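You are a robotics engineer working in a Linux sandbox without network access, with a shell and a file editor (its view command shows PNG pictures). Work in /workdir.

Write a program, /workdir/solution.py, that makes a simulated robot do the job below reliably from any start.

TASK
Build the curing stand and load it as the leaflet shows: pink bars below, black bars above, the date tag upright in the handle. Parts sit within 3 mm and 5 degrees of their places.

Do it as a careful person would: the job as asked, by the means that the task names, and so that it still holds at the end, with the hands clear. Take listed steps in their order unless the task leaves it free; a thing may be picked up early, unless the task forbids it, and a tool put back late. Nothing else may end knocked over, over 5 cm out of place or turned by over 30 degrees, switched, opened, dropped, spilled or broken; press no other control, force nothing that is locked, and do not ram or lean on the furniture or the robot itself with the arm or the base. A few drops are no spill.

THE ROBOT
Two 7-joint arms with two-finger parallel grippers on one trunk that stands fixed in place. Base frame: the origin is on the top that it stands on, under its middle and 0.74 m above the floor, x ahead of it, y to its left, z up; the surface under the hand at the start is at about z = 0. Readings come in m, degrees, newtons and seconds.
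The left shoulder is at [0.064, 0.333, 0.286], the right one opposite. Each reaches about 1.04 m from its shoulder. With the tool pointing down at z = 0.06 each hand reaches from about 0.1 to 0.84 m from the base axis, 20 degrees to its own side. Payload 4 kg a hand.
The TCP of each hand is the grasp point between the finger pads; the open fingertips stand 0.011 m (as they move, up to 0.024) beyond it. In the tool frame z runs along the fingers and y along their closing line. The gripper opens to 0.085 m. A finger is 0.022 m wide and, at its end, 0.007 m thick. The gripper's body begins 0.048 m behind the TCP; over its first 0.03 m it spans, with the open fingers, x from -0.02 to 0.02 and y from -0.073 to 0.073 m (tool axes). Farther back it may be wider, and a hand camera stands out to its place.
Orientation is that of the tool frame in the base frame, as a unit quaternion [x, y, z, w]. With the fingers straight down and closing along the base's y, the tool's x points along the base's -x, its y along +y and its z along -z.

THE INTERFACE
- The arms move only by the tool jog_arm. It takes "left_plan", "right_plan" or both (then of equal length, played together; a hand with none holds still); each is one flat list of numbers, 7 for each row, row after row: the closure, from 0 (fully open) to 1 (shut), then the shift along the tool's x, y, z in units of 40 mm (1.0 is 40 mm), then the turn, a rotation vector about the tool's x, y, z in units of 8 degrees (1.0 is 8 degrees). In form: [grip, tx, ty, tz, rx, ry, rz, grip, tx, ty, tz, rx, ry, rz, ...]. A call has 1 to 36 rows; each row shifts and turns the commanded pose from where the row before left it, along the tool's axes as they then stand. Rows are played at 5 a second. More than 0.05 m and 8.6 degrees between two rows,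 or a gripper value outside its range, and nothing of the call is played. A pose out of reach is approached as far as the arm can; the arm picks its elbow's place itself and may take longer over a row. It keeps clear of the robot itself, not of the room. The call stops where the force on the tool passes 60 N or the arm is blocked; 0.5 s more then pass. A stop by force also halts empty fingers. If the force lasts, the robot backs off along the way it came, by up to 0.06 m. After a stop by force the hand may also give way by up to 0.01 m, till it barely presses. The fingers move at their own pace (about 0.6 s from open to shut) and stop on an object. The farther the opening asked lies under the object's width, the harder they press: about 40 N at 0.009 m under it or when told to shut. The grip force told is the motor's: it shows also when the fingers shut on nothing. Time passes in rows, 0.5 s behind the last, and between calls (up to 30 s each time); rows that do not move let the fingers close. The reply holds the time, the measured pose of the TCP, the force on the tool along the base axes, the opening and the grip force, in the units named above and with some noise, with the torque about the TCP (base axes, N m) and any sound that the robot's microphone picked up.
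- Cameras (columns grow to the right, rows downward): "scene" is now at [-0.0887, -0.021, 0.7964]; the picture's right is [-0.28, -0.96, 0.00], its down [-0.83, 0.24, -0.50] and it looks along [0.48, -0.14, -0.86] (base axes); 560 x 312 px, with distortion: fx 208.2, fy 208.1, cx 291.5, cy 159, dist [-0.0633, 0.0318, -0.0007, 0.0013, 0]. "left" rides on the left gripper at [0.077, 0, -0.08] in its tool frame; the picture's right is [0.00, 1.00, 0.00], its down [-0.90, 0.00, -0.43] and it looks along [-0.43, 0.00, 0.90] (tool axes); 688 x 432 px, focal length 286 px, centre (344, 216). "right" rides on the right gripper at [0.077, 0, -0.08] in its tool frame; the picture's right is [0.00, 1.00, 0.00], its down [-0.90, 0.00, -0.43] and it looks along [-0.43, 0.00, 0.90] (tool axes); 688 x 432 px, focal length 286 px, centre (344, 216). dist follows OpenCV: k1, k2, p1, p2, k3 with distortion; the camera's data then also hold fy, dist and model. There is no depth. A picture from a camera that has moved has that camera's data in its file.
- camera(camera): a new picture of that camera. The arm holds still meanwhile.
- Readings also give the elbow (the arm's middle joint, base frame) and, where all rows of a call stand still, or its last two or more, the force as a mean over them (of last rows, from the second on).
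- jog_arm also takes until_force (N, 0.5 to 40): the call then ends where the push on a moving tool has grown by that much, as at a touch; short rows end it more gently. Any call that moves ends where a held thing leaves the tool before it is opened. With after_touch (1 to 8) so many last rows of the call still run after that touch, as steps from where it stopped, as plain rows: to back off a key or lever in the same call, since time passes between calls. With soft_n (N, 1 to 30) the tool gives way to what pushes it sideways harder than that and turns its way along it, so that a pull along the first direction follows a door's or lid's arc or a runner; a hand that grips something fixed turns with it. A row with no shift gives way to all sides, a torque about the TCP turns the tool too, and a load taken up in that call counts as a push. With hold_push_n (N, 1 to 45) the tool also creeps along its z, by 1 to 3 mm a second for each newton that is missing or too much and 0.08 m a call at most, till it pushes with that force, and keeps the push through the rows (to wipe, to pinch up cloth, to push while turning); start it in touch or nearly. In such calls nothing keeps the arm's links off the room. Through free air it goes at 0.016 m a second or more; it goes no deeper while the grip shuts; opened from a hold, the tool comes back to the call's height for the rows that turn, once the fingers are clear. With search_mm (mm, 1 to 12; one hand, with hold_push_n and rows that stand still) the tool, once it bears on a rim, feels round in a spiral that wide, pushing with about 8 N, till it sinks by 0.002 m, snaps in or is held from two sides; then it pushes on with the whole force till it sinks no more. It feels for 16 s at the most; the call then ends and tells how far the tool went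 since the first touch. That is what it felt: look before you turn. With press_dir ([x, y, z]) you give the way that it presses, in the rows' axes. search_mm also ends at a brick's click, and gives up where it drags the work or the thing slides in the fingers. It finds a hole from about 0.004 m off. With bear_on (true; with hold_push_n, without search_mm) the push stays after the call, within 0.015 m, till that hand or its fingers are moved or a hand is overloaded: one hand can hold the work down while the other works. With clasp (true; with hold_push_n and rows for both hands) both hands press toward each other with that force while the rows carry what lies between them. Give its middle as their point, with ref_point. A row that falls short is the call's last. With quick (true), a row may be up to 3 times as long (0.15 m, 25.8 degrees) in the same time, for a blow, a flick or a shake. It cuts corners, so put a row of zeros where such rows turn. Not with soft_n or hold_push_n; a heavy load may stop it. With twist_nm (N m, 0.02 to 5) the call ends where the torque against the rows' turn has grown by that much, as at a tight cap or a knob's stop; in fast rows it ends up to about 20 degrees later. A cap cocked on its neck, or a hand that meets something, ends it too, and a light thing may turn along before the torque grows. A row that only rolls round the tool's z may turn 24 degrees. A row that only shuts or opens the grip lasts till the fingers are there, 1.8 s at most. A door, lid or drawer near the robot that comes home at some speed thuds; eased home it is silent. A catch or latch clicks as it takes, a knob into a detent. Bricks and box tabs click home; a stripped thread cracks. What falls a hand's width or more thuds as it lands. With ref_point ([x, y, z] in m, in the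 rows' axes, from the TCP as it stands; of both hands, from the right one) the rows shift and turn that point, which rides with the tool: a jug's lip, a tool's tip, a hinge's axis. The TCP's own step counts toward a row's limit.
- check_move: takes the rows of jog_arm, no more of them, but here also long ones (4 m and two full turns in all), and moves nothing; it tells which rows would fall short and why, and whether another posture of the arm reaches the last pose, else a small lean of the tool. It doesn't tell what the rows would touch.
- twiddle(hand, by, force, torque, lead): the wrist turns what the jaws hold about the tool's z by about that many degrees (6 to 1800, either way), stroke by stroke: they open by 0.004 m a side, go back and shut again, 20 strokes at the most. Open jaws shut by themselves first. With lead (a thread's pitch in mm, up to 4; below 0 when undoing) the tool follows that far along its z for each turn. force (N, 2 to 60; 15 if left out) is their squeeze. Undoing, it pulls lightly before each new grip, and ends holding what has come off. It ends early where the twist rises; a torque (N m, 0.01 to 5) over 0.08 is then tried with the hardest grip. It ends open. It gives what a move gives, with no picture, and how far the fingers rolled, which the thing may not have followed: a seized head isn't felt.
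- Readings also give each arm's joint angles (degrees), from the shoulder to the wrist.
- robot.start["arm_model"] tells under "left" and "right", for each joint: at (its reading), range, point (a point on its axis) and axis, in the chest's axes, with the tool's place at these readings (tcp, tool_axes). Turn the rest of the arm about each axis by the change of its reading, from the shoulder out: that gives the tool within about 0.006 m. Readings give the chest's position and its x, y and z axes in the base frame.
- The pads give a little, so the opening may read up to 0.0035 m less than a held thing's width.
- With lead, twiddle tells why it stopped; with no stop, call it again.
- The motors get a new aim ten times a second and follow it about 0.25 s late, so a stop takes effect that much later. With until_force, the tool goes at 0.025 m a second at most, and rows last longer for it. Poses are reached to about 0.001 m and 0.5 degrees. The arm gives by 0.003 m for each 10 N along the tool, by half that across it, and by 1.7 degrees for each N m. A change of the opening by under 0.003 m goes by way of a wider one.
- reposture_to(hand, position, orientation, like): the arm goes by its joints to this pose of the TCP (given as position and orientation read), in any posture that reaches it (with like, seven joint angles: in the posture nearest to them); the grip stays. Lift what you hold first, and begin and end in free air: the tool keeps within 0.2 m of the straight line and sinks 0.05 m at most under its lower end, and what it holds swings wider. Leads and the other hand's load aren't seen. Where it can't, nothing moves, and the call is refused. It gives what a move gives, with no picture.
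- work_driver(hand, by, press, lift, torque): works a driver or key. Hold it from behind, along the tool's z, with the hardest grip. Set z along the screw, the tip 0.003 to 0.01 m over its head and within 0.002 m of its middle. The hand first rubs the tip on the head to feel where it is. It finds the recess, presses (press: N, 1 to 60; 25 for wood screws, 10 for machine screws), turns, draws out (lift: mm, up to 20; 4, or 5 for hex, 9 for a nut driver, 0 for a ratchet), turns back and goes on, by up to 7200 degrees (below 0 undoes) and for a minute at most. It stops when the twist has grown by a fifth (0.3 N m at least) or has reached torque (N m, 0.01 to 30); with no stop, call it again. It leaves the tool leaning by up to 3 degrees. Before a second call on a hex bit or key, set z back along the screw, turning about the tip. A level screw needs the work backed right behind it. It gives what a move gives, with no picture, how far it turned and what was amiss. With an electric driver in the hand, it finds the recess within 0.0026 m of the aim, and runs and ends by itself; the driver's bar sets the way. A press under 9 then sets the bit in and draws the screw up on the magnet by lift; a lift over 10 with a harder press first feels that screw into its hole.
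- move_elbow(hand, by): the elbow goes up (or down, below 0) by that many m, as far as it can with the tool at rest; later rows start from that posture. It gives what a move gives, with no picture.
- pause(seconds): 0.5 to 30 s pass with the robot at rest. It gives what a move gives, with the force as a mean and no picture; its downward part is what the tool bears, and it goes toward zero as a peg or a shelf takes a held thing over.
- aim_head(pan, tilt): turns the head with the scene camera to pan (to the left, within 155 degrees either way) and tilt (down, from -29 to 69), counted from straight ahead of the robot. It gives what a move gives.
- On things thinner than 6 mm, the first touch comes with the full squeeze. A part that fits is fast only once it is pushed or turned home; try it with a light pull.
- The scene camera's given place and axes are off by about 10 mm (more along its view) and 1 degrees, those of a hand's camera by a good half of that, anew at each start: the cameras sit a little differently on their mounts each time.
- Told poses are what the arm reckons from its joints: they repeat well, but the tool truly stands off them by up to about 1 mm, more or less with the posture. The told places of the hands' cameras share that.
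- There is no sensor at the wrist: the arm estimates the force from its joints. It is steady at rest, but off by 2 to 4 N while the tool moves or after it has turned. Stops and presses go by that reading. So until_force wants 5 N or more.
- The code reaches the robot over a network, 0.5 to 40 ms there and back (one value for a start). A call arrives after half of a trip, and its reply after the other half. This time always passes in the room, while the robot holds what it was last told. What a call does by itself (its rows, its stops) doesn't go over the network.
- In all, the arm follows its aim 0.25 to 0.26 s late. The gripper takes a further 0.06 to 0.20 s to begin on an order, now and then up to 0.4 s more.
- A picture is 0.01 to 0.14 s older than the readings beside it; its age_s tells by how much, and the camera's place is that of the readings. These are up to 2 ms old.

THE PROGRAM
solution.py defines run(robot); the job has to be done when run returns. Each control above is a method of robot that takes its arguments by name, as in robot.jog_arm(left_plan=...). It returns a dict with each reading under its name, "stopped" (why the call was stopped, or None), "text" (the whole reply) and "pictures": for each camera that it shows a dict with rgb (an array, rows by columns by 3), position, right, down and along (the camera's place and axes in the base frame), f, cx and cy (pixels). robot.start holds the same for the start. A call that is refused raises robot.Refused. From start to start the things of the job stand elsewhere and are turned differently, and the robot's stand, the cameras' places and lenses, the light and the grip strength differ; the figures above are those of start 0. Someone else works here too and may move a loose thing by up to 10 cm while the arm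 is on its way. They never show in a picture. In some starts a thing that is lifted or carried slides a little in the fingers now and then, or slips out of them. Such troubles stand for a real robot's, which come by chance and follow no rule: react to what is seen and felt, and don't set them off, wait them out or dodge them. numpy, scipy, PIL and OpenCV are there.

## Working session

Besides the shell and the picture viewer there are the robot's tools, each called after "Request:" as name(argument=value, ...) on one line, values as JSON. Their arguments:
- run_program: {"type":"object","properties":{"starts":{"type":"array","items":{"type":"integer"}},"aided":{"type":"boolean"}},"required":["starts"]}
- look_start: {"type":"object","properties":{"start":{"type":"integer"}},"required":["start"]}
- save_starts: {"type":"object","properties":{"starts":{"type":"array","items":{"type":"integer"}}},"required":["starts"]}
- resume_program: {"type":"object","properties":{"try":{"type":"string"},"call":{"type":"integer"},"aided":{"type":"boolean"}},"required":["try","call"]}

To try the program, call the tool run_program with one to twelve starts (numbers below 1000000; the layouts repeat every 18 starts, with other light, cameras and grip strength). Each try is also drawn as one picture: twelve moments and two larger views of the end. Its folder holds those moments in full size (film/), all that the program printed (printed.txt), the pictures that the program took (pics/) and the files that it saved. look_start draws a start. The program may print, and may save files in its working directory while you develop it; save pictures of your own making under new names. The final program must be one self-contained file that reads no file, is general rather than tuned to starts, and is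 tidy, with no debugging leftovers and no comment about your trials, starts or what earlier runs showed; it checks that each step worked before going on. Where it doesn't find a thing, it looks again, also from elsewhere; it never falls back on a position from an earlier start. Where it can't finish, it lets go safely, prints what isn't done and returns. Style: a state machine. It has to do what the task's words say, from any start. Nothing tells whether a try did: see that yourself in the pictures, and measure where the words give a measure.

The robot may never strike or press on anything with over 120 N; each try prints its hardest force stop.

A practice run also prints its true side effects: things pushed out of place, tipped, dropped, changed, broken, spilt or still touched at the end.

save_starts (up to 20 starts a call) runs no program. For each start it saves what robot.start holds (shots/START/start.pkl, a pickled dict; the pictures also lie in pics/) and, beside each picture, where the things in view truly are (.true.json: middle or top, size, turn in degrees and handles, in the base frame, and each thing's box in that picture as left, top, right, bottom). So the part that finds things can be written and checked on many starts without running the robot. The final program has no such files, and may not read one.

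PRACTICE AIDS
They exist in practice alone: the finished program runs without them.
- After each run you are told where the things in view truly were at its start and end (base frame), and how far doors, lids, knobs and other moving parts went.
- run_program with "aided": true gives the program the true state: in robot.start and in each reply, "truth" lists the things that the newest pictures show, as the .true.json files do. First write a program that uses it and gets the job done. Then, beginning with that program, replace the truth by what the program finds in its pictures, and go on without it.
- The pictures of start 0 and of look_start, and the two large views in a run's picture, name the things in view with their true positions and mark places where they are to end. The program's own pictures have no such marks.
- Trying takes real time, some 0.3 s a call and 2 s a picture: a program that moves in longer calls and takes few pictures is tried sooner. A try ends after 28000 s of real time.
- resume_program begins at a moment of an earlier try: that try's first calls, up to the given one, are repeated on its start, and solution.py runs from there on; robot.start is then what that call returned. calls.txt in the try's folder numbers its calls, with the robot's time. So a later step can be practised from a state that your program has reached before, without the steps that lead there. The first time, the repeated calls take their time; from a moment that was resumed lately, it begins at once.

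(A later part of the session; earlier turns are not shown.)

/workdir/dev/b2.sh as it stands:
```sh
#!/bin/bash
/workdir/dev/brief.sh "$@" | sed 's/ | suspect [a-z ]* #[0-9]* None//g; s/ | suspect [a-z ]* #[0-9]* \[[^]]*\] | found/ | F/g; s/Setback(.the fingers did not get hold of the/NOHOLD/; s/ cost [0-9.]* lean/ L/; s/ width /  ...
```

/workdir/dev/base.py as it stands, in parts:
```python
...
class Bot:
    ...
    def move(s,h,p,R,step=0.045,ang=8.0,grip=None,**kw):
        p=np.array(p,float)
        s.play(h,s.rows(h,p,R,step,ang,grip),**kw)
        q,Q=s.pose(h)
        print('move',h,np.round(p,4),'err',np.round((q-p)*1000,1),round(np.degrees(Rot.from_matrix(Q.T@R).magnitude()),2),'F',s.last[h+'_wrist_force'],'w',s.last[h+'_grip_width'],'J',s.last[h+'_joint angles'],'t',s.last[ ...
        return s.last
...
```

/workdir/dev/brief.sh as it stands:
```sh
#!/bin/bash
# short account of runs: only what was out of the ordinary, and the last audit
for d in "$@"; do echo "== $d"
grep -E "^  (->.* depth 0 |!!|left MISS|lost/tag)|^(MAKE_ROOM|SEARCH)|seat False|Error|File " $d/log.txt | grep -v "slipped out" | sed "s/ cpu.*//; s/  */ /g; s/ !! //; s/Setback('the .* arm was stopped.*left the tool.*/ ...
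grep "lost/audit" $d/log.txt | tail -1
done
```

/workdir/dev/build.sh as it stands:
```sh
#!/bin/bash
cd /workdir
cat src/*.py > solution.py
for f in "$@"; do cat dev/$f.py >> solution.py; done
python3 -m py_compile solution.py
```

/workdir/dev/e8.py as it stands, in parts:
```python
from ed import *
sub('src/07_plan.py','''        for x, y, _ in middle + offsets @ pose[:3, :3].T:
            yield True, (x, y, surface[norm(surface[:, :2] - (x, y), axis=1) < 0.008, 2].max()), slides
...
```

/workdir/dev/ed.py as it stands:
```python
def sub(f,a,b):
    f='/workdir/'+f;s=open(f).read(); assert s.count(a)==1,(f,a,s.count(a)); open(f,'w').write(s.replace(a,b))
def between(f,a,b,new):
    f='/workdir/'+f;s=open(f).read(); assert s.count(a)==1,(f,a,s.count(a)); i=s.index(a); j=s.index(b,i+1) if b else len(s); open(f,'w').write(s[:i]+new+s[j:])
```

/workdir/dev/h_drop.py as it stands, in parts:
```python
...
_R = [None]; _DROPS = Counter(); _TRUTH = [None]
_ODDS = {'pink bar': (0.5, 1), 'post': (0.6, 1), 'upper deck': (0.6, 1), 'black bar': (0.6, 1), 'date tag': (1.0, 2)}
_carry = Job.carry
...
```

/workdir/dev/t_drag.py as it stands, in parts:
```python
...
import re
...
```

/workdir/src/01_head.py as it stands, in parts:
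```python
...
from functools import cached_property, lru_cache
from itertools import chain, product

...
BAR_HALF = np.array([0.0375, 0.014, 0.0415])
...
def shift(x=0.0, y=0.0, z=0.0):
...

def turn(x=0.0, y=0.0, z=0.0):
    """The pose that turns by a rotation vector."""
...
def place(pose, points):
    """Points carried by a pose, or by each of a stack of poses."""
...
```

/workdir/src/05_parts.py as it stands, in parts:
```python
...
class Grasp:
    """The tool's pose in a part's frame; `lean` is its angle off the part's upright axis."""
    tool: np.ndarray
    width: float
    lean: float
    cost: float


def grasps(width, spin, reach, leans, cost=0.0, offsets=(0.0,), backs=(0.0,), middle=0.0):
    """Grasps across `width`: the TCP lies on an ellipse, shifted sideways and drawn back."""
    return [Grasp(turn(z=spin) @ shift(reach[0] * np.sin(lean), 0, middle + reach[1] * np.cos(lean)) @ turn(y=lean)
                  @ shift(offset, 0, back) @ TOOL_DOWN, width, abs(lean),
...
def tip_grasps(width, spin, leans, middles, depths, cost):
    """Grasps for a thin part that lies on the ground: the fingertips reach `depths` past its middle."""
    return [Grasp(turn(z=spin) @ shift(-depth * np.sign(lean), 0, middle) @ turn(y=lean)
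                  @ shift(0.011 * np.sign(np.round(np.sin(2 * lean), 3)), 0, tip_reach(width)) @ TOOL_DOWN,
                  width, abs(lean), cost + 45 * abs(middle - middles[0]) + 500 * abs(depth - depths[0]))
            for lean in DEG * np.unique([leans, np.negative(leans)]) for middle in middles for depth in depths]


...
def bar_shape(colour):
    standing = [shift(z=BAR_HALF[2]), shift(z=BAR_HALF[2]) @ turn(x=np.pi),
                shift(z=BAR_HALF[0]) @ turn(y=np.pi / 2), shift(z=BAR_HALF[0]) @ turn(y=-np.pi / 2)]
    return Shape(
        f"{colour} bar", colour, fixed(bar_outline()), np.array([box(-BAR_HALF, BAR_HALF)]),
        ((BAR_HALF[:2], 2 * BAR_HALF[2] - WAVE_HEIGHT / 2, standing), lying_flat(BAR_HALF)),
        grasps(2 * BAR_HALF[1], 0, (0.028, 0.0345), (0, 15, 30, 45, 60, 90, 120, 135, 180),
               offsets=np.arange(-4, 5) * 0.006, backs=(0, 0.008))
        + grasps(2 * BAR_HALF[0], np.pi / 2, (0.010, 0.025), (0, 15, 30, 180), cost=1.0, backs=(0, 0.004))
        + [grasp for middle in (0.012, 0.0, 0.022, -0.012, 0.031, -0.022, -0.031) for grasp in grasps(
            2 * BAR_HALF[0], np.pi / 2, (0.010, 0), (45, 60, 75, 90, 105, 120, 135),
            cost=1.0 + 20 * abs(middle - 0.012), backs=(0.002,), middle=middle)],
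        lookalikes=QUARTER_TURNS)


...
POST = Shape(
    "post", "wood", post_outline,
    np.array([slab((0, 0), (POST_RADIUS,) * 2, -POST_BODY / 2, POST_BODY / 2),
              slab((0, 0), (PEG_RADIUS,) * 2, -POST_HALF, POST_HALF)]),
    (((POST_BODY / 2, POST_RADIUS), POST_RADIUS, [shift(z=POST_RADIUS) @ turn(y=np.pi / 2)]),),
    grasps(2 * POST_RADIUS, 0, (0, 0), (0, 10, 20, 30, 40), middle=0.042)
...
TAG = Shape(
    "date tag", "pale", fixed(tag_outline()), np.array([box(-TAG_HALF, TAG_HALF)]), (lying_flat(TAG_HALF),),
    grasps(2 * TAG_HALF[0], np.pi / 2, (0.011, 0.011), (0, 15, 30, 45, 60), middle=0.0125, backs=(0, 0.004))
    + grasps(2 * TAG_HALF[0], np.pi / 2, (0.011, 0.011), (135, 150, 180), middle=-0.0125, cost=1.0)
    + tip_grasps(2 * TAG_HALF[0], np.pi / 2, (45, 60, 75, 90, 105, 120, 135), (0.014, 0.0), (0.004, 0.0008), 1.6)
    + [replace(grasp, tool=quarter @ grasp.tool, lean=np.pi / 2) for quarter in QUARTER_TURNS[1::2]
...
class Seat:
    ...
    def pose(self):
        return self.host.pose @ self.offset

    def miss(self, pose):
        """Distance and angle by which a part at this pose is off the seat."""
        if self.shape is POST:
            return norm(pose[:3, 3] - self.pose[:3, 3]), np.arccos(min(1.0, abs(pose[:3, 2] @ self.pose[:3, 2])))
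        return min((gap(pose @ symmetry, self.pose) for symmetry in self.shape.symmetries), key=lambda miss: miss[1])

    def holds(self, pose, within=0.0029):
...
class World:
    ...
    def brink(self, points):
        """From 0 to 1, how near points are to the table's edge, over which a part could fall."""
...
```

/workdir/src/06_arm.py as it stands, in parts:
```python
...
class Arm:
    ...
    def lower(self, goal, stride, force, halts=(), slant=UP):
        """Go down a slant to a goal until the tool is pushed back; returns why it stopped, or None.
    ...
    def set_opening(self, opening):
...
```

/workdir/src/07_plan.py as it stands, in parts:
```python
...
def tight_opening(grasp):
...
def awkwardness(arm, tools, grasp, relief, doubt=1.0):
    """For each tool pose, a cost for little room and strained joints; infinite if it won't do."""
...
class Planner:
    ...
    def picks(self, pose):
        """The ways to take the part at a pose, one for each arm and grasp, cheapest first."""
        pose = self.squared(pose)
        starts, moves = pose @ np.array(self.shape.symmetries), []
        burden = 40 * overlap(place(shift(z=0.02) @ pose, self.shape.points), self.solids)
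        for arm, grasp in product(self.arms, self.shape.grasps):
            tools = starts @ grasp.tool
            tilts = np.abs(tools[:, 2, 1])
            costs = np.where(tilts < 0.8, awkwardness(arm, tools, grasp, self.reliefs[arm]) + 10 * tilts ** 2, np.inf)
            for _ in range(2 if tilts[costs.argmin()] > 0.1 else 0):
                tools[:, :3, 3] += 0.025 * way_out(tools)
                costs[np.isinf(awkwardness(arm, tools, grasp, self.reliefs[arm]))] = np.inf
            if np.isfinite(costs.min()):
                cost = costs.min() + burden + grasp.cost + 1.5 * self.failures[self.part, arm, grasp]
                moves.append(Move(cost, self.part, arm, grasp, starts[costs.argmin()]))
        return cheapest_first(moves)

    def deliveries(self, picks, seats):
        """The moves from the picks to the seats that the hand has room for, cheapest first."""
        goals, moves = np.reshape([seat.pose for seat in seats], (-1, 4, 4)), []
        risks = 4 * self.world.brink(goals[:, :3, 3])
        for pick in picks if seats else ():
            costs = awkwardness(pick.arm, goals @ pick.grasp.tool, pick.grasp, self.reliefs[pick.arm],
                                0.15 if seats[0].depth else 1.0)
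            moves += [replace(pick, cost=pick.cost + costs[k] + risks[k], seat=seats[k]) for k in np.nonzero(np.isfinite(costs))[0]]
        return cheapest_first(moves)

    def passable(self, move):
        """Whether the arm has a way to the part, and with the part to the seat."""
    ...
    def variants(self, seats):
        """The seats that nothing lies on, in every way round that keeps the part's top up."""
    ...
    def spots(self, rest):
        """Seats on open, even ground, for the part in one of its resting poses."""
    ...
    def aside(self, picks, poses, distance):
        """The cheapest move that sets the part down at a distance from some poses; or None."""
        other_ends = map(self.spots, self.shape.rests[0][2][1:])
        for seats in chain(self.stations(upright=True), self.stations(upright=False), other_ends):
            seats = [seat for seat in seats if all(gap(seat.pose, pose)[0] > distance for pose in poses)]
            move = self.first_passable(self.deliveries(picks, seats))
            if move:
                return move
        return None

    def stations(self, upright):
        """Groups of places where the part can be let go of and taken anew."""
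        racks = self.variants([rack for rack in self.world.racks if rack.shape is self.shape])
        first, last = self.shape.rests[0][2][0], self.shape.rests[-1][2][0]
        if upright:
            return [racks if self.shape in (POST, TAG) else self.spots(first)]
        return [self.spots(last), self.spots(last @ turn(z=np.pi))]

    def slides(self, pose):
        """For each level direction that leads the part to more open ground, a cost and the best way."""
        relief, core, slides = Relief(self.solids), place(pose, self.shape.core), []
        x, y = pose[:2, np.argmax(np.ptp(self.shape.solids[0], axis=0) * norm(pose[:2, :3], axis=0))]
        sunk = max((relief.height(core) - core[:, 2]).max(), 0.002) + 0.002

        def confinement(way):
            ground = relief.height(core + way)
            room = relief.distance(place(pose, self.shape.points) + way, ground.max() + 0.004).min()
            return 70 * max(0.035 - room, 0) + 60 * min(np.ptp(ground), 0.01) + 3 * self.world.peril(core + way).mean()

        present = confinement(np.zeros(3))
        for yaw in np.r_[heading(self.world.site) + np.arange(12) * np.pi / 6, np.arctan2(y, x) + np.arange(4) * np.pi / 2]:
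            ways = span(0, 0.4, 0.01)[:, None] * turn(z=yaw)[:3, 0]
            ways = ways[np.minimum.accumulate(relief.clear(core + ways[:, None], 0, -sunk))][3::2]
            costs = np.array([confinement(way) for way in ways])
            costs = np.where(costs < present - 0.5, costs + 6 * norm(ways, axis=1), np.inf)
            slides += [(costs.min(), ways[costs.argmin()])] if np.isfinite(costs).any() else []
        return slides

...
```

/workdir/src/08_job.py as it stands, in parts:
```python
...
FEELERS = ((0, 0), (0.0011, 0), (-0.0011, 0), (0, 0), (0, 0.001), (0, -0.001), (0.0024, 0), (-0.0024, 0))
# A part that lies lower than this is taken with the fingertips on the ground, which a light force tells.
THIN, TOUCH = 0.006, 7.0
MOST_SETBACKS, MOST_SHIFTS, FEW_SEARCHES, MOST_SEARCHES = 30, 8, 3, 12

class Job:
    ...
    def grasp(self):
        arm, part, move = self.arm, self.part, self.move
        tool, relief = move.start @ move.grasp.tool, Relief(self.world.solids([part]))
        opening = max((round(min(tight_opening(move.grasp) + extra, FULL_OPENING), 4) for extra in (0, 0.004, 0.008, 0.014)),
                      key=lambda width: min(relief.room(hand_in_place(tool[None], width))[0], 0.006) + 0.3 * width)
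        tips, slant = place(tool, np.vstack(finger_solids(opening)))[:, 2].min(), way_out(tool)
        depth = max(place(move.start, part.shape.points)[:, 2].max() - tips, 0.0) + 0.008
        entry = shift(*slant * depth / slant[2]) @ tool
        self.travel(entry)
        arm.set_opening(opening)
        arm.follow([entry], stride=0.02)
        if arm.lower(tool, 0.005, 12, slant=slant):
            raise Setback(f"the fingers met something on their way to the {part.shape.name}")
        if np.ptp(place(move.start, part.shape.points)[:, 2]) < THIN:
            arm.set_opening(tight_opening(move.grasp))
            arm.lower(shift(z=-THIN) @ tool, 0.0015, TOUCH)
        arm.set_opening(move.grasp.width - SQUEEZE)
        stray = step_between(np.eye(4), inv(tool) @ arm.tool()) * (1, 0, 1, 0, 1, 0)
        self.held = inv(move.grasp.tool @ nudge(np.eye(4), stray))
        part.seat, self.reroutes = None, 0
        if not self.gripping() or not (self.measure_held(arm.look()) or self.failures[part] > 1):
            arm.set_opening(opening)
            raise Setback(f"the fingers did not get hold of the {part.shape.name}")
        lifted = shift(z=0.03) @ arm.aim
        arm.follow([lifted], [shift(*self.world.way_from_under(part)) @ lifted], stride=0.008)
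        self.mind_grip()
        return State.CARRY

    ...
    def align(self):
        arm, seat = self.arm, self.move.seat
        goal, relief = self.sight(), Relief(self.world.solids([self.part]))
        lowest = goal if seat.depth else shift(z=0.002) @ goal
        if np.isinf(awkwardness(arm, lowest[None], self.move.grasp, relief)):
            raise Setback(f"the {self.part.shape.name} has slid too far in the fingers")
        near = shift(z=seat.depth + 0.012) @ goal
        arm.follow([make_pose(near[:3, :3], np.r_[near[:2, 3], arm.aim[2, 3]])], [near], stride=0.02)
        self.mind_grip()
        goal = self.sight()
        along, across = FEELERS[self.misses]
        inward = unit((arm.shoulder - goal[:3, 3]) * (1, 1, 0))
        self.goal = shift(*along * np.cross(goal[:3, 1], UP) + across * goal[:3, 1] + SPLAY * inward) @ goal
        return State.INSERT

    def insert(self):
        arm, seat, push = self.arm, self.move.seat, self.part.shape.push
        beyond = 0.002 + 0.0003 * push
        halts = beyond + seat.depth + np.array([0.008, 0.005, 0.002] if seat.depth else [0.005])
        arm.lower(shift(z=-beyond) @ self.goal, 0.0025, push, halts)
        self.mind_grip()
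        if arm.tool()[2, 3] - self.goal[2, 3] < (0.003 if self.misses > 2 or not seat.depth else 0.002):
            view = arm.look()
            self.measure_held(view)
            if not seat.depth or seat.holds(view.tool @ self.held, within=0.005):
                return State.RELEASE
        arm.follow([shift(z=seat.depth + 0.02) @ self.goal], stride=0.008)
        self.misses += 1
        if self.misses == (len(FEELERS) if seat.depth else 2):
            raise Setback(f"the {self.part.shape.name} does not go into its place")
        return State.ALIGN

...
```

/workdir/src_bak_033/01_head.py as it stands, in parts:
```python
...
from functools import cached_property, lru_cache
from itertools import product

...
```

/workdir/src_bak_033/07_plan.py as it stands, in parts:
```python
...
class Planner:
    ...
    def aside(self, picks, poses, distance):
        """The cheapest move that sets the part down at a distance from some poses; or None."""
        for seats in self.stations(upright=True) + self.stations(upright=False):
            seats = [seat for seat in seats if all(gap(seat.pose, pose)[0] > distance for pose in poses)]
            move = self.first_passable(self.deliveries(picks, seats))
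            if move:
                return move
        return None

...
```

```bash
cd /workdir && python3 - <<'E'
import sys; sys.path.insert(0,'dev')
from ed import *
P='src/05_parts.py'
sub(P,'''    """The tool's pose in a part's frame; `lean` is its angle off the part's upright axis."""
    tool: np.ndarray
    width: float
    lean: float
    cost: float
''','''    """The tool's pose in a part's frame; `lean` is its angle off the part's upright axis.

    A `groping` grasp is so shallow that the fingertips have to feel for the ground first.
    """
    tool: np.ndarray
    width: float
    lean: float
    cost: float
    groping: bool = False
''')
sub(P,'''cost + 45 * abs(middle - middles[0]) + 500 * abs(depth - depths[0]))''','''cost + 45 * abs(middle - middles[0]) + 500 * abs(depth - depths[0]), depth < 0.002)''')
sub(P,'''    standing = [shift(z=BAR_HALF[2]), shift(z=BAR_HALF[2]) @ turn(x=np.pi),
                shift(z=BAR_HALF[0]) @ turn(y=np.pi / 2), shift(z=BAR_HALF[0]) @ turn(y=-np.pi / 2)]
''','''    standing = [shift(z=BAR_HALF[2]), shift(z=BAR_HALF[0]) @ turn(y=np.pi / 2),
                shift(z=BAR_HALF[0]) @ turn(y=-np.pi / 2), shift(z=BAR_HALF[2]) @ turn(x=np.pi)]
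''')
Q='src/07_plan.py'
sub(Q,'''        for arm, grasp in product(self.arms, self.shape.grasps):
''','''        flat = np.ptp(place(pose, self.shape.points)[:, 2]) < 0.015
        for arm, grasp in product(self.arms, [grasp for grasp in self.shape.grasps if flat or not grasp.groping]):
''')
sub(Q,'''        other_ends = map(self.spots, self.shape.rests[0][2][1:])
        for seats in chain(self.stations(upright=True), self.stations(upright=False), other_ends):
''','''        for seats in self.stations(upright=True) + self.stations(upright=False):
''')
sub('src/01_head.py','from itertools import chain, product','from itertools import product')
between(Q,'        racks = self.variants([rack for','    def slides(','''        if upright and self.shape in (POST, TAG):
            return [self.variants([rack for rack in self.world.racks if rack.shape is self.shape])]
        attitudes = {tuple(np.round(pose[2, :3])): pose for *_, rests in self.shape.rests[::-1] for rest in rests
                     for pose in (rest, rest @ turn(z=np.pi))}
        return [self.spots(pose) for up, pose in attitudes.items() if (up[2] == 1) == upright]

''')
J='src/08_job.py'
sub(J,'''        if np.ptp(place(move.start, part.shape.points)[:, 2]) < THIN:
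            arm.set_opening(tight_opening(move.grasp))
            arm.lower(shift(z=-THIN) @ tool, 0.0015, TOUCH)''','''        if move.grasp.groping:
            arm.set_opening(tight_opening(move.grasp))
            arm.lower(shift(z=-0.006) @ tool, 0.0015, TOUCH)''')
sub(J,'''# A part that lies lower than this is taken with the fingertips on the ground, which a light force tells.
THIN, TOUCH = 0.006, 7.0
''','''# The light force that tells that the fingertips touch something.
TOUCH = 7.0
''')
E
cd dev;  (python3 t_drag.py 037_start50:82 037_start50:592 033_start10:396 &
python3 t_drag.py 033_start13:685 037_start54:$(grep -B1 -m1 "pink bar 3 right.*lean 75" ../runs/037_start54/log.txt | grep -o "#[0-9]*" | tr -d '#') 033_start16:329; wait) 2>&1 | cut -c1-200
```

```text
033_start13 685 date tag site [-111.   57.   11.] up [0. 1. 0.] z [-0.37  0.93  0.  ]
   move date tag right 10.6 lean 90 [413. 260.  11.] APPROACH 13s
037_start54 110 pink bar site [ 113. -469.   14.] up [-0.    1.    0.02] z [ 0.64 -0.77  0.02]
   move pink bar right 6.3 lean 75 [ 472. -610.   42.] APPROACH 1s
033_start16 329 post site [-116.  152.   18.] up [-0.12  0.99 -0.  ] z [-0.99 -0.15 -0.  ]
   move upper deck right 1.2 lean 0 [142.  80.  12.] APPROACH 3s
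037_start50 82 pink bar site [-29. 527.  38.] up [ 1.  0. -0.] z [-0.98 -0.17 -0.  ]
   move pink bar left 2.8 lean 90 [462. 360.  46.] APPROACH 10s
037_start50 592 date tag site [-158. -222.   22.] up [-0.02 -0.87  0.49] z [ 0.87 -0.    0.49]
   drag date tag left False 0.8 [-184. -177.   52.] z [-0. -0. -1.] x [ 0.5  -0.87  0.  ] [ 23. -39.   0.] DRAG 11s
033_start10 396 black bar site [-178.  -71.   50.] up [-0.01  0.   -1.  ] z [-0.   -0.01 -1.  ]
033_start10 396 black bar site [ 132. -306.   14.] up [0. 1. 0.] z [ 0.71 -0.7   0.  ]
   move black bar right 5.9 lean 75 [ 392. -240.   23.] APPROACH 20s
```

```bash
cd /workdir && python3 - <<'E'
import sys; sys.path.insert(0,'dev')
from ed import *
P='src/05_parts.py'
sub(P,'''        return self.host.pose @ self.offset

''','''        return self.host.pose @ self.offset

    @property
    def leeway(self):
        """How far over open ground a part may be let go of; the fingertips can reach under the thin tag."""
        return 0.0 if self.depth else 0.004 if self.shape is TAG else 0.002

''')
sub('src/07_plan.py','''np.reshape([seat.pose for seat in seats], (-1, 4, 4)), []''','''np.reshape([shift(z=seat.leeway) @ seat.pose for seat in seats], (-1, 4, 4)), []''')
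J='src/08_job.py'
sub(J,'''        lowest = goal if seat.depth else shift(z=0.002) @ goal
        if np.isinf(awkwardness(arm, lowest[None], self.move.grasp, relief)):
''','''        if np.isinf(awkwardness(arm, shift(z=seat.leeway) @ goal[None], self.move.grasp, relief)):
''')
sub(J,'''< (0.003 if self.misses > 2 or not seat.depth else 0.002):''','''< seat.leeway + (0.003 if self.misses > 2 else 0.002):''')
E
cd dev; python3 t_drag.py 037_start50:592 037_start50:560; cd ..; sed -i "s/'date tag': (1.0, 2)/'date tag': (0.7, 1)/; s/(0.5, 1)/(0.3, 1)/; s/(0.6, 1)/(0.35, 1)/g" dev/h_drop.py; grep _ODDS dev/h_drop.py | head -1; dev/build.sh log h_drop
```

```text
037_start50 592 date tag site [-158. -222.   22.] up [-0.02 -0.87  0.49] z [ 0.87 -0.    0.49]
   move date tag left 10.5 lean 75 [462. 300.  11.] APPROACH 6s
037_start50 560 date tag site [-153. -220.   23.] up [0.   0.85 0.53] z [ 0.85 -0.    0.53]
   move date tag left 7.7 lean 60 [462. 300.  11.] APPROACH 7s
_ODDS = {'pink bar': (0.3, 1), 'post': (0.35, 1), 'upper deck': (0.35, 1), 'black bar': (0.35, 1), 'date tag': (0.7, 1)}
```

```bash
cd /workdir && python3 - <<'E'
import sys; sys.path.insert(0,'dev')
from ed import *
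sub('src/07_plan.py','''        risks = 4 * self.world.brink(goals[:, :3, 3])
        for pick in picks if seats else ():
            costs = awkwardness(pick.arm, goals @ pick.grasp.tool, pick.grasp, self.reliefs[pick.arm],
                                0.15 if seats[0].depth else 1.0)
            moves += [replace(pick, cost=pick.cost + costs[k] + risks[k], seat=seats[k]) for k in np.nonzero(np.isfinite(costs))[0]]
''','''        for pick in picks if seats else ():
            tools, relief = goals @ pick.grasp.tool, self.reliefs[pick.arm]
            costs = pick.cost + awkwardness(pick.arm, tools, pick.grasp, relief, 0.15 if seats[0].depth else 1.0)
            if not seats[0].depth:
                costs += 4 * self.world.brink(goals[:, :3, 3]) + 2 * norm(goals[:, :3, 3] - pick.start[:3, 3], axis=1)
            moves += [replace(pick, cost=cost, seat=seat) for cost, seat in zip(costs, seats) if np.isfinite(cost)]
''')
E
cd dev; python3 t_drag.py 037_start50:592 | tail -1; cd ..; dev/build.sh log h_drop
```

```text
   move date tag left 11.0 lean 60 [262.  40.  11.] APPROACH 10s
```

Request:
run_program(starts=[18,20,21,25,26,30,33,22], aided=true)

```text
start 18: the program crashed; ended at 724 s after 379 calls; force stops 0; side effects: none; picture: runs/038_start18/film.png
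truly, at the start (base frame, m): upper deck middle [0.232, -0.13, 0.035], turned -90.0 degrees; post middle [0.272, 0.085, 0.077], turned -90.0 degrees; post middle [0.272, 0.15, 0.077], turned -90.0 degrees; post middle [0.272, -0.345, 0.077], turned -90.0 degrees; post middle [0.272, -0.41, 0.077], turned -90.0 degrees; rose soap middle [0.356, 0.377, 0.042], turned -85.0 degrees; rose soap middle [0.111, -0.183, 0.042], turned 64.0 degrees; rose soap middle [0.334, 0.206, 0.051], turned 42.0 degrees; rose soap middle [0.505, -0.599, 0.014], turned 40.0 degrees; charcoal soap middle [0.193, -0.504, 0.051], turned -36.0 degrees; charcoal soap middle [0.424, 0.219, 0.051], turned 164.0 degrees; charcoal soap middle [0.348, -0.338, 0.051], turned -130.0 degrees; charcoal soap middle [0.226, 0.227, 0.051], turned -5.0 degrees; date tag middle [0.2, -0.377, 0.036], turned -90.0 degrees; leaflet middle [0.582, -0.13, 0.133], turned -90.0 degrees; lower deck middle [0.392, -0.13, 0.021], turned -90.0 degrees
truly, at the end (base frame, m): upper deck middle [0.454, 0.336, 0.032], turned -33.0 degrees; post middle [0.435, -0.265, 0.083], turned -10.0 degrees; post middle [0.435, 0.005, 0.083], turned -150.0 degrees; post middle [0.349, -0.265, 0.083], turned -60.0 degrees; post middle [0.349, 0.006, 0.083], turned -164.0 degrees; rose soap middle [0.391, -0.175, 0.069], turned 0.0 degrees; rose soap middle [0.392, -0.084, 0.069], turned -180.0 degrees; rose soap middle [0.392, -0.035, 0.069], turned -180.0 degrees; rose soap middle [0.392, -0.225, 0.069], turned -180.0 degrees; charcoal soap middle [0.193, -0.504, 0.051], turned -36.0 degrees; charcoal soap middle [0.424, 0.219, 0.051], turned 164.0 degrees; charcoal soap middle [0.348, -0.338, 0.051], turned -130.0 degrees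; charcoal soap middle [0.226, 0.227, 0.051], turned -5.0 degrees; date tag middle [0.2, -0.377, 0.036], turned -90.0 degrees; lower deck middle [0.392, -0.13, 0.021], turned -90.0 degrees; curing stand board middle [0.317, -0.13, 0.014], turned -90.0 degrees
truly, parts that move: door lever turns from 0 (shut) to 40 (open) degrees: -0 at the start, -0 to -0 on the way, -0 at the end
align: the post has slid too far in the fingers
check: the post is not where it was put
Traceback (most recent call last):
  File "solution.py", line 2295, in run
    try: job.run()
         ~~~~~~~^^
  File "solution.py", line 1776, in run
    state = getattr(self, state.name.lower())()
  File "solution.py", line 2275, in g
    try: r = f(self)
             ~^^^^^^
  File "solution.py", line 2159, in inspect
    self.world.audit(self.look_from(CLOSE_UPS, lift=0.11 if self.world.upper.pose[2, 3] > POST_BODY else 0.02))
    ~~~~~~~~~~~~~~~~^^^^^^^^^^^^^^^^^^^^^^^^^^^^^^^^^^^^^^^^^^^^^^^^^^^^^^^^^^^^^^^^^^^^^^^^^^^^^^^^^^^^^^^^^^^
  File "solution.py", line 1163, in audit
    near, far = (fit(deck.shape, deck.pose, spread, facing(views, deck.pose[:3, 3]), self.screens(deck))
    ^^^^^^^^^
  File "solution.py", line 1163, in <genexpr>
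    near, far = (fit(deck.shape, deck.pose, spread, facing(views, deck.pose[:3, 3]), self.screens(deck))
                 ~~~^^^^^^^^^^^^^^^^^^^^^^^^^^^^^^^^^^^^^^^^^^^^^^^^^^^^^^^^^^^^^^^^^^^^^^^^^^^^^^^^^^^^
  File "solution.py", line 2265, in fit
    f = _fit(shape, guess, spread, views, solids, axes, **k)
  File "solution.py", line 535, in fit
    edges = survey_edges(shape, pose, axes, views, solids, scale * spread)
  File "solution.py", line 503, in survey_edges
    slopes = np.vstack([slope for *_, slope in traces])
ValueError: need at least one array to concatenate

start 20: the program ran to its end; ended at 1115 s after 659 calls; force stops 0; side effects: none; picture: runs/038_start20/film.png
truly, at the start (base frame, m): upper deck middle [0.237, 0.059, 0.035], turned -79.0 degrees; post middle [0.322, 0.285, 0.077], turned -90.0 degrees; post middle [0.322, 0.35, 0.077], turned -90.0 degrees; post middle [0.322, -0.145, 0.077], turned -90.0 degrees; post middle [0.322, -0.21, 0.077], turned -90.0 degrees; rose soap middle [0.623, 0.438, 0.042], turned -142.0 degrees; rose soap middle [0.358, -0.367, 0.049], turned -114.0 degrees; rose soap middle [0.345, 0.551, 0.014], turned -171.0 degrees; rose soap middle [0.445, -0.125, 0.051], turned 29.0 degrees; charcoal soap middle [0.164, -0.281, 0.042], turned -134.0 degrees; charcoal soap middle [0.469, 0.415, 0.051], turned 20.0 degrees; charcoal soap middle [0.375, -0.431, 0.042], turned -180.0 degrees; charcoal soap middle [0.233, 0.35, 0.051], turned 14.0 degrees; date tag middle [0.25, -0.177, 0.036], turned -90.0 degrees; leaflet middle [0.632, 0.07, 0.133], turned -90.0 degrees; lower deck middle [0.442, 0.07, 0.021], turned -90.0 degrees
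truly, at the end (base frame, m): upper deck middle [0.443, 0.07, 0.159], turned 90.0 degrees; post middle [0.399, 0.205, 0.083], turned 180.0 degrees; post middle [0.485, -0.065, 0.083], turned -60.0 degrees; post middle [0.399, -0.065, 0.083], turned 150.0 degrees; rose soap middle [0.442, 0.025, 0.069], turned 180.0 degrees; rose soap middle [0.442, 0.116, 0.069], turned 180.0 degrees; rose soap middle [0.442, 0.165, 0.069], turned 0.0 degrees; rose soap middle [0.443, -0.025, 0.069], turned 0.0 degrees; charcoal soap middle [0.443, 0.115, 0.181], turned -180.0 degrees; charcoal soap middle [0.443, 0.165, 0.181], turned 0.0 degrees; charcoal soap middle [0.444, -0.025, 0.181], turned 180.0 degrees; charcoal soap middle [0.442, 0.025, 0.181], turned 180.0 degrees; date tag middle [0.172, -0.089, 0.023], turned 90.0 degrees; washcloth middle [0.306, -0.803, 0.02], its own corners [[0.313, -0.807, 0.003], [0.36, -0.908, 0.003], [0.207, -0.781, 0.003], [0.35, -0.662, 0.004]], 32% lying open; slat middle [0.147, -0.715, 0.009], turned -92.0 degrees
insert: the date tag does not go into its place
insert: the date tag does not go into its place
reroute: the left arm was stopped: stopped in row 8 (left hand): the held thing left the tool; the commanded pose is now the measured one
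a date tag cannot be taken to its place
not in place: 1 x date tag

start 21: the program ran to its end; ended at 1573 s after 769 calls; force stops 0; side effects: none; picture: runs/038_start21/film.png
truly, at the start (base frame, m): upper deck middle [0.209, 0.079, 0.035], turned -138.0 degrees; post middle [0.322, 0.285, 0.077], turned -90.0 degrees; post middle [0.322, 0.35, 0.077], turned -90.0 degrees; post middle [0.322, -0.145, 0.077], turned -90.0 degrees; post middle [0.322, -0.21, 0.077], turned -90.0 degrees; rose soap middle [0.367, 0.295, 0.051], turned -95.0 degrees; rose soap middle [0.231, -0.269, 0.051], turned 13.0 degrees; rose soap middle [0.413, 0.432, 0.051], turned -42.0 degrees; rose soap middle [0.408, -0.179, 0.051], turned 58.0 degrees; charcoal soap middle [0.586, -0.193, 0.014], turned -78.0 degrees; charcoal soap middle [0.24, 0.38, 0.051], turned 178.0 degrees; charcoal soap middle [0.332, -0.32, 0.051], turned 1.0 degrees; charcoal soap middle [0.332, 0.478, 0.051], turned 101.0 degrees; date tag middle [0.25, -0.177, 0.036], turned -90.0 degrees; lower deck middle [0.442, 0.07, 0.021], turned -90.0 degrees; leaflet middle [0.632, 0.07, 0.133], turned -90.0 degrees
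truly, at the end (base frame, m): upper deck middle [0.443, 0.07, 0.159], turned -90.0 degrees; post middle [0.486, -0.065, 0.083], turned -165.0 degrees; post middle [0.399, 0.205, 0.083], turned 170.0 degrees; post middle [0.399, -0.065, 0.083], turned 120.0 degrees; post middle [0.485, 0.205, 0.083], turned -60.0 degrees; rose soap middle [0.442, 0.165, 0.069], turned 0.0 degrees; rose soap middle [0.442, 0.025, 0.069], turned 0.0 degrees; rose soap middle [0.443, 0.115, 0.069], turned 0.0 degrees; rose soap middle [0.442, -0.025, 0.069], turned 0.0 degrees; charcoal soap middle [0.443, 0.115, 0.181], turned 0.0 degrees; charcoal soap middle [0.442, 0.026, 0.181], turned 0.0 degrees; charcoal soap middle [0.443, -0.025, 0.181], turned 0.0 degrees; charcoal soap middle [0.443, 0.165, 0.181], turned -180.0 degrees; date tag middle [0.442, 0.07, 0.196], turned -180.0 degrees; washcloth middle [0.306, -0.803, 0.02], its own corners [[0.313, -0.807, 0.003], [0.36, -0.908, 0.003], [0.207, -0.781, 0.003], [0.35, -0.662, 0.004]], 32% lying open; slat middle [0.147, -0.715, 0.009], turned -92.0 degrees
check: the post is not where it was put
carry: the left arm was stopped: stopped in row 8 (left hand): the held thing left the tool; the commanded pose is now the measured one
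carry: the left arm was stopped: stopped in row 8 (left hand): the held thing left the tool; the commanded pose is now the measured one
done

start 25: the program ran to its end; ended at 1283 s after 683 calls; force stops 0; side effects: none; picture: runs/038_start25/film.png
truly, at the start (base frame, m): upper deck middle [0.24, 0.046, 0.035], turned -90.0 degrees; post middle [0.322, 0.235, 0.077], turned -90.0 degrees; post middle [0.322, 0.3, 0.077], turned -90.0 degrees; post middle [0.322, -0.195, 0.077], turned -90.0 degrees; post middle [0.322, -0.26, 0.077], turned -90.0 degrees; rose soap middle [0.538, 0.523, 0.042], turned 67.0 degrees; rose soap middle [0.318, -0.339, 0.051], turned 95.0 degrees; rose soap middle [0.238, 0.225, 0.051], turned 179.0 degrees; rose soap middle [0.481, -0.266, 0.051], turned 107.0 degrees; charcoal soap middle [0.159, -0.258, 0.014], turned -77.0 degrees; charcoal soap middle [0.261, 0.348, 0.051], turned -34.0 degrees; charcoal soap middle [0.462, -0.392, 0.051], turned -46.0 degrees; charcoal soap middle [0.446, 0.251, 0.051], turned -21.0 degrees; date tag middle [0.25, -0.227, 0.036], turned -90.0 degrees; leaflet middle [0.632, 0.02, 0.133], turned -90.0 degrees; lower deck middle [0.442, 0.02, 0.021], turned -90.0 degrees
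truly, at the end (base frame, m): upper deck middle [0.443, 0.02, 0.159], turned -90.0 degrees; post middle [0.486, -0.115, 0.083], turned 134.0 degrees; post middle [0.399, -0.115, 0.083], turned 120.0 degrees; post middle [0.399, 0.155, 0.083], turned 82.0 degrees; rose soap middle [0.442, 0.116, 0.069], turned 0.0 degrees; rose soap middle [0.443, -0.075, 0.069], turned 180.0 degrees; rose soap middle [0.443, 0.066, 0.069], turned 180.0 degrees; rose soap middle [0.443, -0.025, 0.069], turned 180.0 degrees; charcoal soap middle [0.444, -0.024, 0.181], turned 180.0 degrees; charcoal soap middle [0.443, 0.066, 0.181], turned 1.0 degrees; charcoal soap middle [0.443, -0.074, 0.181], turned 0.0 degrees; charcoal soap middle [0.443, 0.115, 0.181], turned 0.0 degrees; date tag middle [0.442, 0.021, 0.196], turned 180.0 degrees; slat middle [0.147, -0.765, 0.009], turned -92.0 degrees; washcloth middle [0.306, -0.853, 0.02], its own corners [[0.313, -0.857, 0.003], [0.36, -0.958, 0.003], [0.207, -0.831, 0.003], [0.35, -0.712, 0.004]], 32% lying open
check: the post is not where it was put
done

start 26: the program ran to its end; ended at 1486 s after 787 calls; force stops 0; side effects: none; picture: runs/038_start26/film.png
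truly, at the start (base frame, m): upper deck middle [0.202, -0.037, 0.034], turned 65.0 degrees; post middle [0.322, 0.185, 0.077], turned -90.0 degrees; post middle [0.322, 0.25, 0.077], turned -90.0 degrees; post middle [0.322, -0.245, 0.077], turned -90.0 degrees; post middle [0.322, -0.31, 0.077], turned -90.0 degrees; rose soap middle [0.303, 0.359, 0.051], turned -88.0 degrees; rose soap middle [0.285, -0.25, 0.051], turned -92.0 degrees; rose soap middle [0.483, 0.28, 0.051], turned -177.0 degrees; rose soap middle [0.32, -0.412, 0.051], turned -161.0 degrees; charcoal soap middle [0.509, -0.377, 0.051], turned 44.0 degrees; charcoal soap middle [0.241, 0.165, 0.051], turned 164.0 degrees; charcoal soap middle [0.396, -0.293, 0.051], turned 10.0 degrees; charcoal soap middle [0.391, 0.358, 0.051], turned 126.0 degrees; date tag middle [0.25, -0.277, 0.036], turned -90.0 degrees; leaflet middle [0.632, -0.03, 0.133], turned -90.0 degrees; lower deck middle [0.442, -0.03, 0.021], turned -90.0 degrees
truly, at the end (base frame, m): upper deck middle [0.443, -0.03, 0.159], turned -90.0 degrees; post middle [0.485, 0.105, 0.083], turned 6.0 degrees; post middle [0.399, 0.105, 0.083], turned -120.0 degrees; post middle [0.485, -0.165, 0.083], turned -180.0 degrees; post middle [0.399, -0.165, 0.083], turned -60.0 degrees; rose soap middle [0.442, -0.075, 0.069], turned -180.0 degrees; rose soap middle [0.442, -0.125, 0.069], turned -180.0 degrees; rose soap middle [0.442, 0.065, 0.069], turned 180.0 degrees; rose soap middle [0.443, 0.015, 0.069], turned 0.0 degrees; charcoal soap middle [0.444, -0.124, 0.181], turned 0.0 degrees; charcoal soap middle [0.444, 0.015, 0.181], turned 180.0 degrees; charcoal soap middle [0.443, -0.074, 0.181], turned 0.0 degrees; charcoal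 soap middle [0.443, 0.065, 0.181], turned 180.0 degrees; date tag middle [0.443, -0.029, 0.196], turned 0.0 degrees; slat middle [0.147, -0.815, 0.009], turned -92.0 degrees; washcloth middle [0.306, -0.903, 0.02], its own corners [[0.314, -0.907, 0.003], [0.36, -1.008, 0.003], [0.207, -0.881, 0.003], [0.35, -0.762, 0.004]], 32% lying open
carry: the right arm was stopped: stopped in row 15 (right hand): the held thing left the tool; the commanded pose is now the measured one
check: the date tag is not where it was put
done

start 30: the program ran to its end; ended at 1311 s after 685 calls; force stops 0; side effects: none; picture: runs/038_start30/film.png
truly, at the start (base frame, m): upper deck middle [0.254, -0.003, 0.035], turned 87.0 degrees; post middle [0.322, 0.185, 0.077], turned -90.0 degrees; post middle [0.322, 0.25, 0.077], turned -90.0 degrees; post middle [0.322, -0.245, 0.077], turned -90.0 degrees; post middle [0.322, -0.31, 0.077], turned -90.0 degrees; rose soap middle [0.234, 0.239, 0.051], turned -37.0 degrees; rose soap middle [0.437, -0.235, 0.051], turned 0.0 degrees; rose soap middle [0.419, 0.204, 0.051], turned 169.0 degrees; rose soap middle [0.307, -0.392, 0.051], turned -151.0 degrees; charcoal soap middle [0.395, -0.404, 0.051], turned -94.0 degrees; charcoal soap middle [0.361, 0.29, 0.051], turned 178.0 degrees; charcoal soap middle [0.61, -0.393, 0.042], turned -91.0 degrees; charcoal soap middle [0.401, 0.364, 0.051], turned 79.0 degrees; date tag middle [0.249, -0.277, 0.036], turned -90.0 degrees; leaflet middle [0.632, -0.03, 0.133], turned -90.0 degrees; lower deck middle [0.442, -0.03, 0.021], turned -90.0 degrees
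truly, at the end (base frame, m): upper deck middle [0.442, -0.03, 0.159], turned 90.0 degrees; post middle [0.399, 0.105, 0.083], turned -135.0 degrees; post middle [0.485, 0.105, 0.083], turned 30.0 degrees; post middle [0.485, -0.165, 0.083], turned -138.0 degrees; post middle [0.399, -0.165, 0.083], turned 16.0 degrees; rose soap middle [0.442, -0.074, 0.069], turned -180.0 degrees; rose soap middle [0.442, 0.016, 0.069], turned 0.0 degrees; rose soap middle [0.443, 0.065, 0.069], turned 180.0 degrees; rose soap middle [0.442, -0.125, 0.069], turned -180.0 degrees; charcoal soap middle [0.443, -0.125, 0.181], turned 0.0 degrees; charcoal soap middle [0.443, -0.075, 0.181], turned 180.0 degrees; charcoal soap middle [0.443, 0.015, 0.181], turned 0.0 degrees; charcoal soap middle [0.444, 0.065, 0.181], turned 180.0 degrees; date tag middle [0.442, -0.03, 0.196], turned 0.0 degrees; slat middle [0.147, -0.815, 0.009], turned -92.0 degrees; washcloth middle [0.306, -0.904, 0.02], its own corners [[0.313, -0.907, 0.003], [0.36, -1.008, 0.003], [0.207, -0.881, 0.003], [0.35, -0.762, 0.004]], 32% lying open
align: the post has slid too far in the fingers
check: the post is not where it was put
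carry: the right arm was stopped: stopped in row 8 (right hand): the held thing left the tool; the commanded pose is now the measured one
done

start 33: the program ran to its end; ended at 1669 s after 752 calls; force stops 0; side effects: none; picture: runs/038_start33/film.png
truly, at the start (base frame, m): upper deck middle [0.236, 0.015, 0.035], turned 88.0 degrees; post middle [0.322, 0.285, 0.077], turned -90.0 degrees; post middle [0.322, 0.35, 0.077], turned -90.0 degrees; post middle [0.322, -0.145, 0.077], turned -90.0 degrees; post middle [0.322, -0.21, 0.077], turned -90.0 degrees; rose soap middle [0.559, 0.586, 0.042], turned 104.0 degrees; rose soap middle [0.539, -0.239, 0.042], turned 86.0 degrees; rose soap middle [0.476, 0.268, 0.051], turned 167.0 degrees; rose soap middle [0.105, -0.199, 0.042], turned 131.0 degrees; charcoal soap middle [0.427, -0.216, 0.051], turned 128.0 degrees; charcoal soap middle [0.227, 0.327, 0.051], turned -123.0 degrees; charcoal soap middle [0.361, -0.346, 0.051], turned 115.0 degrees; charcoal soap middle [0.358, 0.468, 0.051], turned -99.0 degrees; date tag middle [0.25, -0.177, 0.036], turned -90.0 degrees; lower deck middle [0.442, 0.07, 0.021], turned -90.0 degrees; curing stand board middle [0.367, 0.07, 0.014], turned -90.0 degrees
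truly, at the end (base frame, m): upper deck middle [0.442, 0.071, 0.159], turned 90.0 degrees; post middle [0.399, -0.065, 0.083], turned 177.0 degrees; post middle [0.399, 0.206, 0.083], turned -44.0 degrees; post middle [0.485, -0.065, 0.083], turned 60.0 degrees; post middle [0.485, 0.206, 0.083], turned 50.0 degrees; rose soap middle [0.443, 0.025, 0.069], turned 180.0 degrees; rose soap middle [0.443, -0.025, 0.069], turned 180.0 degrees; rose soap middle [0.442, 0.115, 0.069], turned 180.0 degrees; rose soap middle [0.442, 0.166, 0.069], turned 1.0 degrees; charcoal soap middle [0.442, -0.024, 0.181], turned 180.0 degrees; charcoal soap middle [0.442, 0.165, 0.181], turned 0.0 degrees; charcoal soap middle [0.442, 0.026, 0.181], turned 180.0 degrees; charcoal soap middle [0.443, 0.115, 0.181], turned 0.0 degrees; date tag middle [0.443, 0.071, 0.196], turned 0.0 degrees; washcloth middle [0.306, -0.803, 0.02], its own corners [[0.313, -0.807, 0.003], [0.36, -0.908, 0.003], [0.207, -0.781, 0.003], [0.35, -0.662, 0.004]], 32% lying open; slat middle [0.147, -0.715, 0.009], turned -92.0 degrees
align: the black bar has slid too far in the fingers
done

start 22: the program ran to its end; ended at 1048 s after 577 calls; force stops 0; side effects: none; picture: runs/038_start22/film.png
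truly, at the start (base frame, m): upper deck middle [0.209, 0.061, 0.035], turned 53.0 degrees; post middle [0.322, 0.285, 0.077], turned -90.0 degrees; post middle [0.322, 0.35, 0.077], turned -90.0 degrees; post middle [0.322, -0.145, 0.077], turned -90.0 degrees; post middle [0.322, -0.21, 0.077], turned -90.0 degrees; rose soap middle [0.259, 0.282, 0.051], turned -2.0 degrees; rose soap middle [0.341, -0.351, 0.051], turned 92.0 degrees; rose soap middle [0.404, 0.357, 0.051], turned 20.0 degrees; rose soap middle [0.122, -0.196, 0.042], turned -64.0 degrees; charcoal soap middle [0.257, -0.302, 0.051], turned 107.0 degrees; charcoal soap middle [0.242, 0.387, 0.051], turned -54.0 degrees; charcoal soap middle [0.4, -0.297, 0.051], turned 77.0 degrees; charcoal soap middle [0.34, 0.432, 0.051], turned 14.0 degrees; date tag middle [0.25, -0.177, 0.036], turned -90.0 degrees; lower deck middle [0.442, 0.07, 0.021], turned -90.0 degrees; curing stand board middle [0.367, 0.07, 0.014], turned -90.0 degrees
truly, at the end (base frame, m): upper deck middle [0.441, 0.071, 0.159], turned 90.0 degrees; post middle [0.399, -0.065, 0.083], turned 180.0 degrees; post middle [0.485, 0.205, 0.083], turned -91.0 degrees; post middle [0.485, -0.065, 0.083], turned -60.0 degrees; post middle [0.399, 0.205, 0.083], turned 150.0 degrees; rose soap middle [0.442, 0.025, 0.069], turned 1.0 degrees; rose soap middle [0.443, -0.024, 0.069], turned 180.0 degrees; rose soap middle [0.442, 0.115, 0.069], turned 0.0 degrees; rose soap middle [0.442, 0.164, 0.069], turned 0.0 degrees; charcoal soap middle [0.442, 0.116, 0.181], turned -179.0 degrees; charcoal soap middle [0.442, 0.025, 0.181], turned 180.0 degrees; charcoal soap middle [0.442, 0.166, 0.181], turned -180.0 degrees; charcoal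 soap middle [0.44, -0.024, 0.181], turned -180.0 degrees; date tag middle [0.441, 0.07, 0.196], turned 0.0 degrees; washcloth middle [0.306, -0.803, 0.02], its own corners [[0.313, -0.807, 0.003], [0.36, -0.908, 0.003], [0.207, -0.781, 0.003], [0.35, -0.662, 0.004]], 32% lying open; slat middle [0.147, -0.715, 0.009], turned -92.0 degrees
align: the pink bar has slid too far in the fingers
carry: the left arm was stopped: stopped in row 9 (left hand): the held thing left the tool; the commanded pose is now the measured one
grasp: the fingers did not get hold of the black bar
done
```

```bash
cd /workdir; dev/b2.sh runs/038_start18 runs/038_start20 | cut -c1-210; for s in 21 25 30 26; do echo == $s; dev/b2.sh runs/038_start$s | grep -B3 -A2 "not where it was put" | cut -c1-170; done
```

```text
== runs/038_start18
 -> pink bar 3 right L 75 w75 from [504 -600 13] to [471 -610 41 ]
DROP post at [436 4 250] #173 | S#175 | F post 0.73 [427 62 18] u[1 0.09 -0 ] |  left MISS
DROP post at [338 -31 264] #254 | S#256 | F post 0.74 [302 -21 18] u[1 -0.09 0 ]
MAKE_ROOM (#268)
 -> upper deck 0 left L 0 w14 from [232 -130 22] to [473 369 12 ]
DROP upper deck at [472 369 156] #280 | S#282 | found upper deck 0.83 [453 335 19] u[-0.11 0 0.99]
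Setback('the post has slid too far in the fingers')
Setback('the post is not where it was put') | S#318 | found post 0.69 [272 150 78] u[-0 0 1]
ValueError('need at least one array to concatenate')
 File "solution.py", line 2295, in run
 File "solution.py", line 1776, in run
 File "solution.py", line 2275, in g
 File "solution.py", line 2159, in inspect
 File "solution.py", line 1163, in audit
 File "solution.py", line 1163, in <genexpr>
 File "solution.py", line 2265, in fit
 File "solution.py", line 535, in fit
 File "solution.py", line 503, in survey_edges
ValueError: need at least one array to concatenate
  lost/audit up!202/0.3 pi0.7/0.8 pi1.1/0.3 pi0.7/1.0 pi0.8/0.4
== runs/038_start20
 -> pink bar 9 left L 45 w75 from [345 550 13] to [522 550 41 ]
DROP upper deck at [263 66 206] #273 | S#275 | found upper deck 0.83 [239 62 22] u[-0.01 0 1 ]
DROP date tag at [278 -23 156] #426 | S#428 | F date tag 0.72 [264 -96 32] u[0.01 0 -1 ]
 -> date tag 1 left L 135 w50 from [263 -95 31] to [422 550 2 ]
held date tag True #478 [-2.4 0 2.3 -0 1.2 0 ]
 seat False lost False
held date tag True #511 [1.2 0.1 -4.3 -0 -2.3 0 ] |  left MISS |  left MISS |  left MISS |  left MISS |  left MISS |  left MISS |  left MISS
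Setback('the date tag does not go into its place') |  left MISS |  left MISS |  left MISS |  left MISS |  left MISS |  left MISS |  left MISS
Setback('the date tag does not go into its place')
SLIP | S#644 | F date tag 0.73 [172 -89 22] u[-0.01 0 -1 ]
MAKE_ROOM (#657)
  lost/audit bl0.5/0.5 bl1.2/0.3 bl0.6/0.9 bl1.0/0.2
== 21
DROP pink bar at [440 -24 186] #51 | S#53 | F pink bar 0.79 [436 -99 41] u[-0.16 0.94 0.3 ]
held pink bar True #103 [-0 0 4.3 0 -0.2 0.1]
DROP post at [399 205 250] #177 | S#179 | F post 0.69 [341 189 18] u[0.97 0.24 0 ]
Setback('the post is not where it was put') | S#218 | found post 0.72 [485 -64 84] u[0 -0 1]
DROP black bar at [379 -76 273] #343 | S#345 | F black bar 0.73 [432 -114 36] u[0.36 0.93 0.01]
MAKE_ROOM (#358)
== 25
 -> pink bar 3 left L 75 w75 from [439 379 22] to [460 380 50 ]
DROP post at [381 212 219] #233 | S#235 | F post 0.68 [387 234 25] u[0.99 0.09 0.13]
DROP post at [345 32 220] #304 | S#306 | F post 0.67 [319 40 18] u[1 -0.05 0 ]
Setback('the post is not where it was put') | S#346 | found post 0.80 [322 235 78] u[-0 0 1]
DROP black bar at [444 116 272] #449 | S#451 | suspect black bar #458 [548 110 64] | S#464 | F black bar 0.75 [410 192 52] u[-0 -0.42 0.91]
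 -> black bar 7 left L 45 w75 from [409 192 52] to [460 260 50 ]
== 30
DROP pink bar at [401 -288 221] #115 | S#117 | found pink bar 0.78 [367 -341 51] u[0 -0.01 1 ]
DROP post at [452 122 218] #186 | S#188 | F post 0.70 [475 150 18] u[0.23 0.97 -0 ]
Setback('the post has slid too far in the fingers')
Setback('the post is not where it was put') | S#232 | found post 0.72 [398 106 84] u[-0 0 1]
DROP post at [447 -187 220] #273 | S#275 | F post 0.64 [425 -199 75] u[-0.01 0.01 1 ]
DROP post at [342 -261 220] #321 | S#323 | F post 0.71 [417 -265 18] u[-0.01 1 -0 ]
== 26
DROP date tag at [275 -162 154] #659 | S#661 | F date tag 0.74 [276 -284 20] u[-0.05 0.94 -0.35]
 -> date tag 1 left L 120 w50 from [276 -284 20] to [462 250 11 ]
held date tag True #688 [-8.2 -0 15 -0 0.5 -0 ]
Setback('the date tag is not where it was put') | S#700 | found date tag 0.82 [474 251 11] u[-0 1 0]
 seat False lost False
held date tag True #752 [2.1 0.1 -1.2 -0 3.3 0 ] |  left MISS
```

```bash
cd /workdir && f() { grep -v "  err\| look" | sed 's/ J=\[[^]]*\]//; s/jog_arm //; s/ sig .* at / at /; s/STOP stopped in/STOP/' | cut -c1-135; }; grep -B9 "post is not where it was put" runs/038_start25/log.txt | f; grep -B7 "post is not where it was put" runs/038_start21/log.txt | f;  awk '/^GRASP \(#49/{p=1} /^ALIGN \(#53/{exit} p' runs/038_start20/log.txt | f | grep -v "fit0\|fit lower" | head -48
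```

```text
  left [ 0.11  0.03 -0.21 -0.15 -0.28 -0.23] tool dz -0.4
RELEASE (#339)
   #340 649s l rows=3  p=[329.  249.4 117.6] F=[ 1.  0. -0.] w=26.5 g=0
   #341 651s l rows=7  p=[328.5 249.4 157.8] F=[1. 0. 0.] w=26.5 g=0
CHECK (#341)
   #342 653s l rows=8  p=[348.6 283.9 209.7] F=[ 2. -0. -0.] w=26.5 g=0
   #343 655s l rows=3  p=[348.6 283.9 209.6] F=[ 2. -1.  0.] w=85.3 g=0
      fit lower deck s=0.00 n=0 d [0. 0. 0. 0. 0. 0.] at [441.17  19.94  33.54]
  !! Setback('the post is not where it was put')
   #212 424s r rows=3  p=[485.5 -82.8 123.1] F=[-1.  2.  0.] w=26.5 g=0
   #213 426s r rows=7  p=[485.1 -82.1 159.2] F=[ 1.  2. -1.] w=26.5 g=0
CHECK (#213)
   #214 429s r rows=10  p=[ 485.8 -203.7  209.3] F=[ 1.  2. -1.] w=26.5 g=0
   #215 431s r rows=3  p=[ 485.8 -203.6  209.2] F=[ 1.  2. -0.] w=85.3 g=0
      fit lower deck s=0.00 n=0 d [0. 0. 0. 0. 0. 0.] at [443.    70.66  33.66]
  !! Setback('the post is not where it was put')
```

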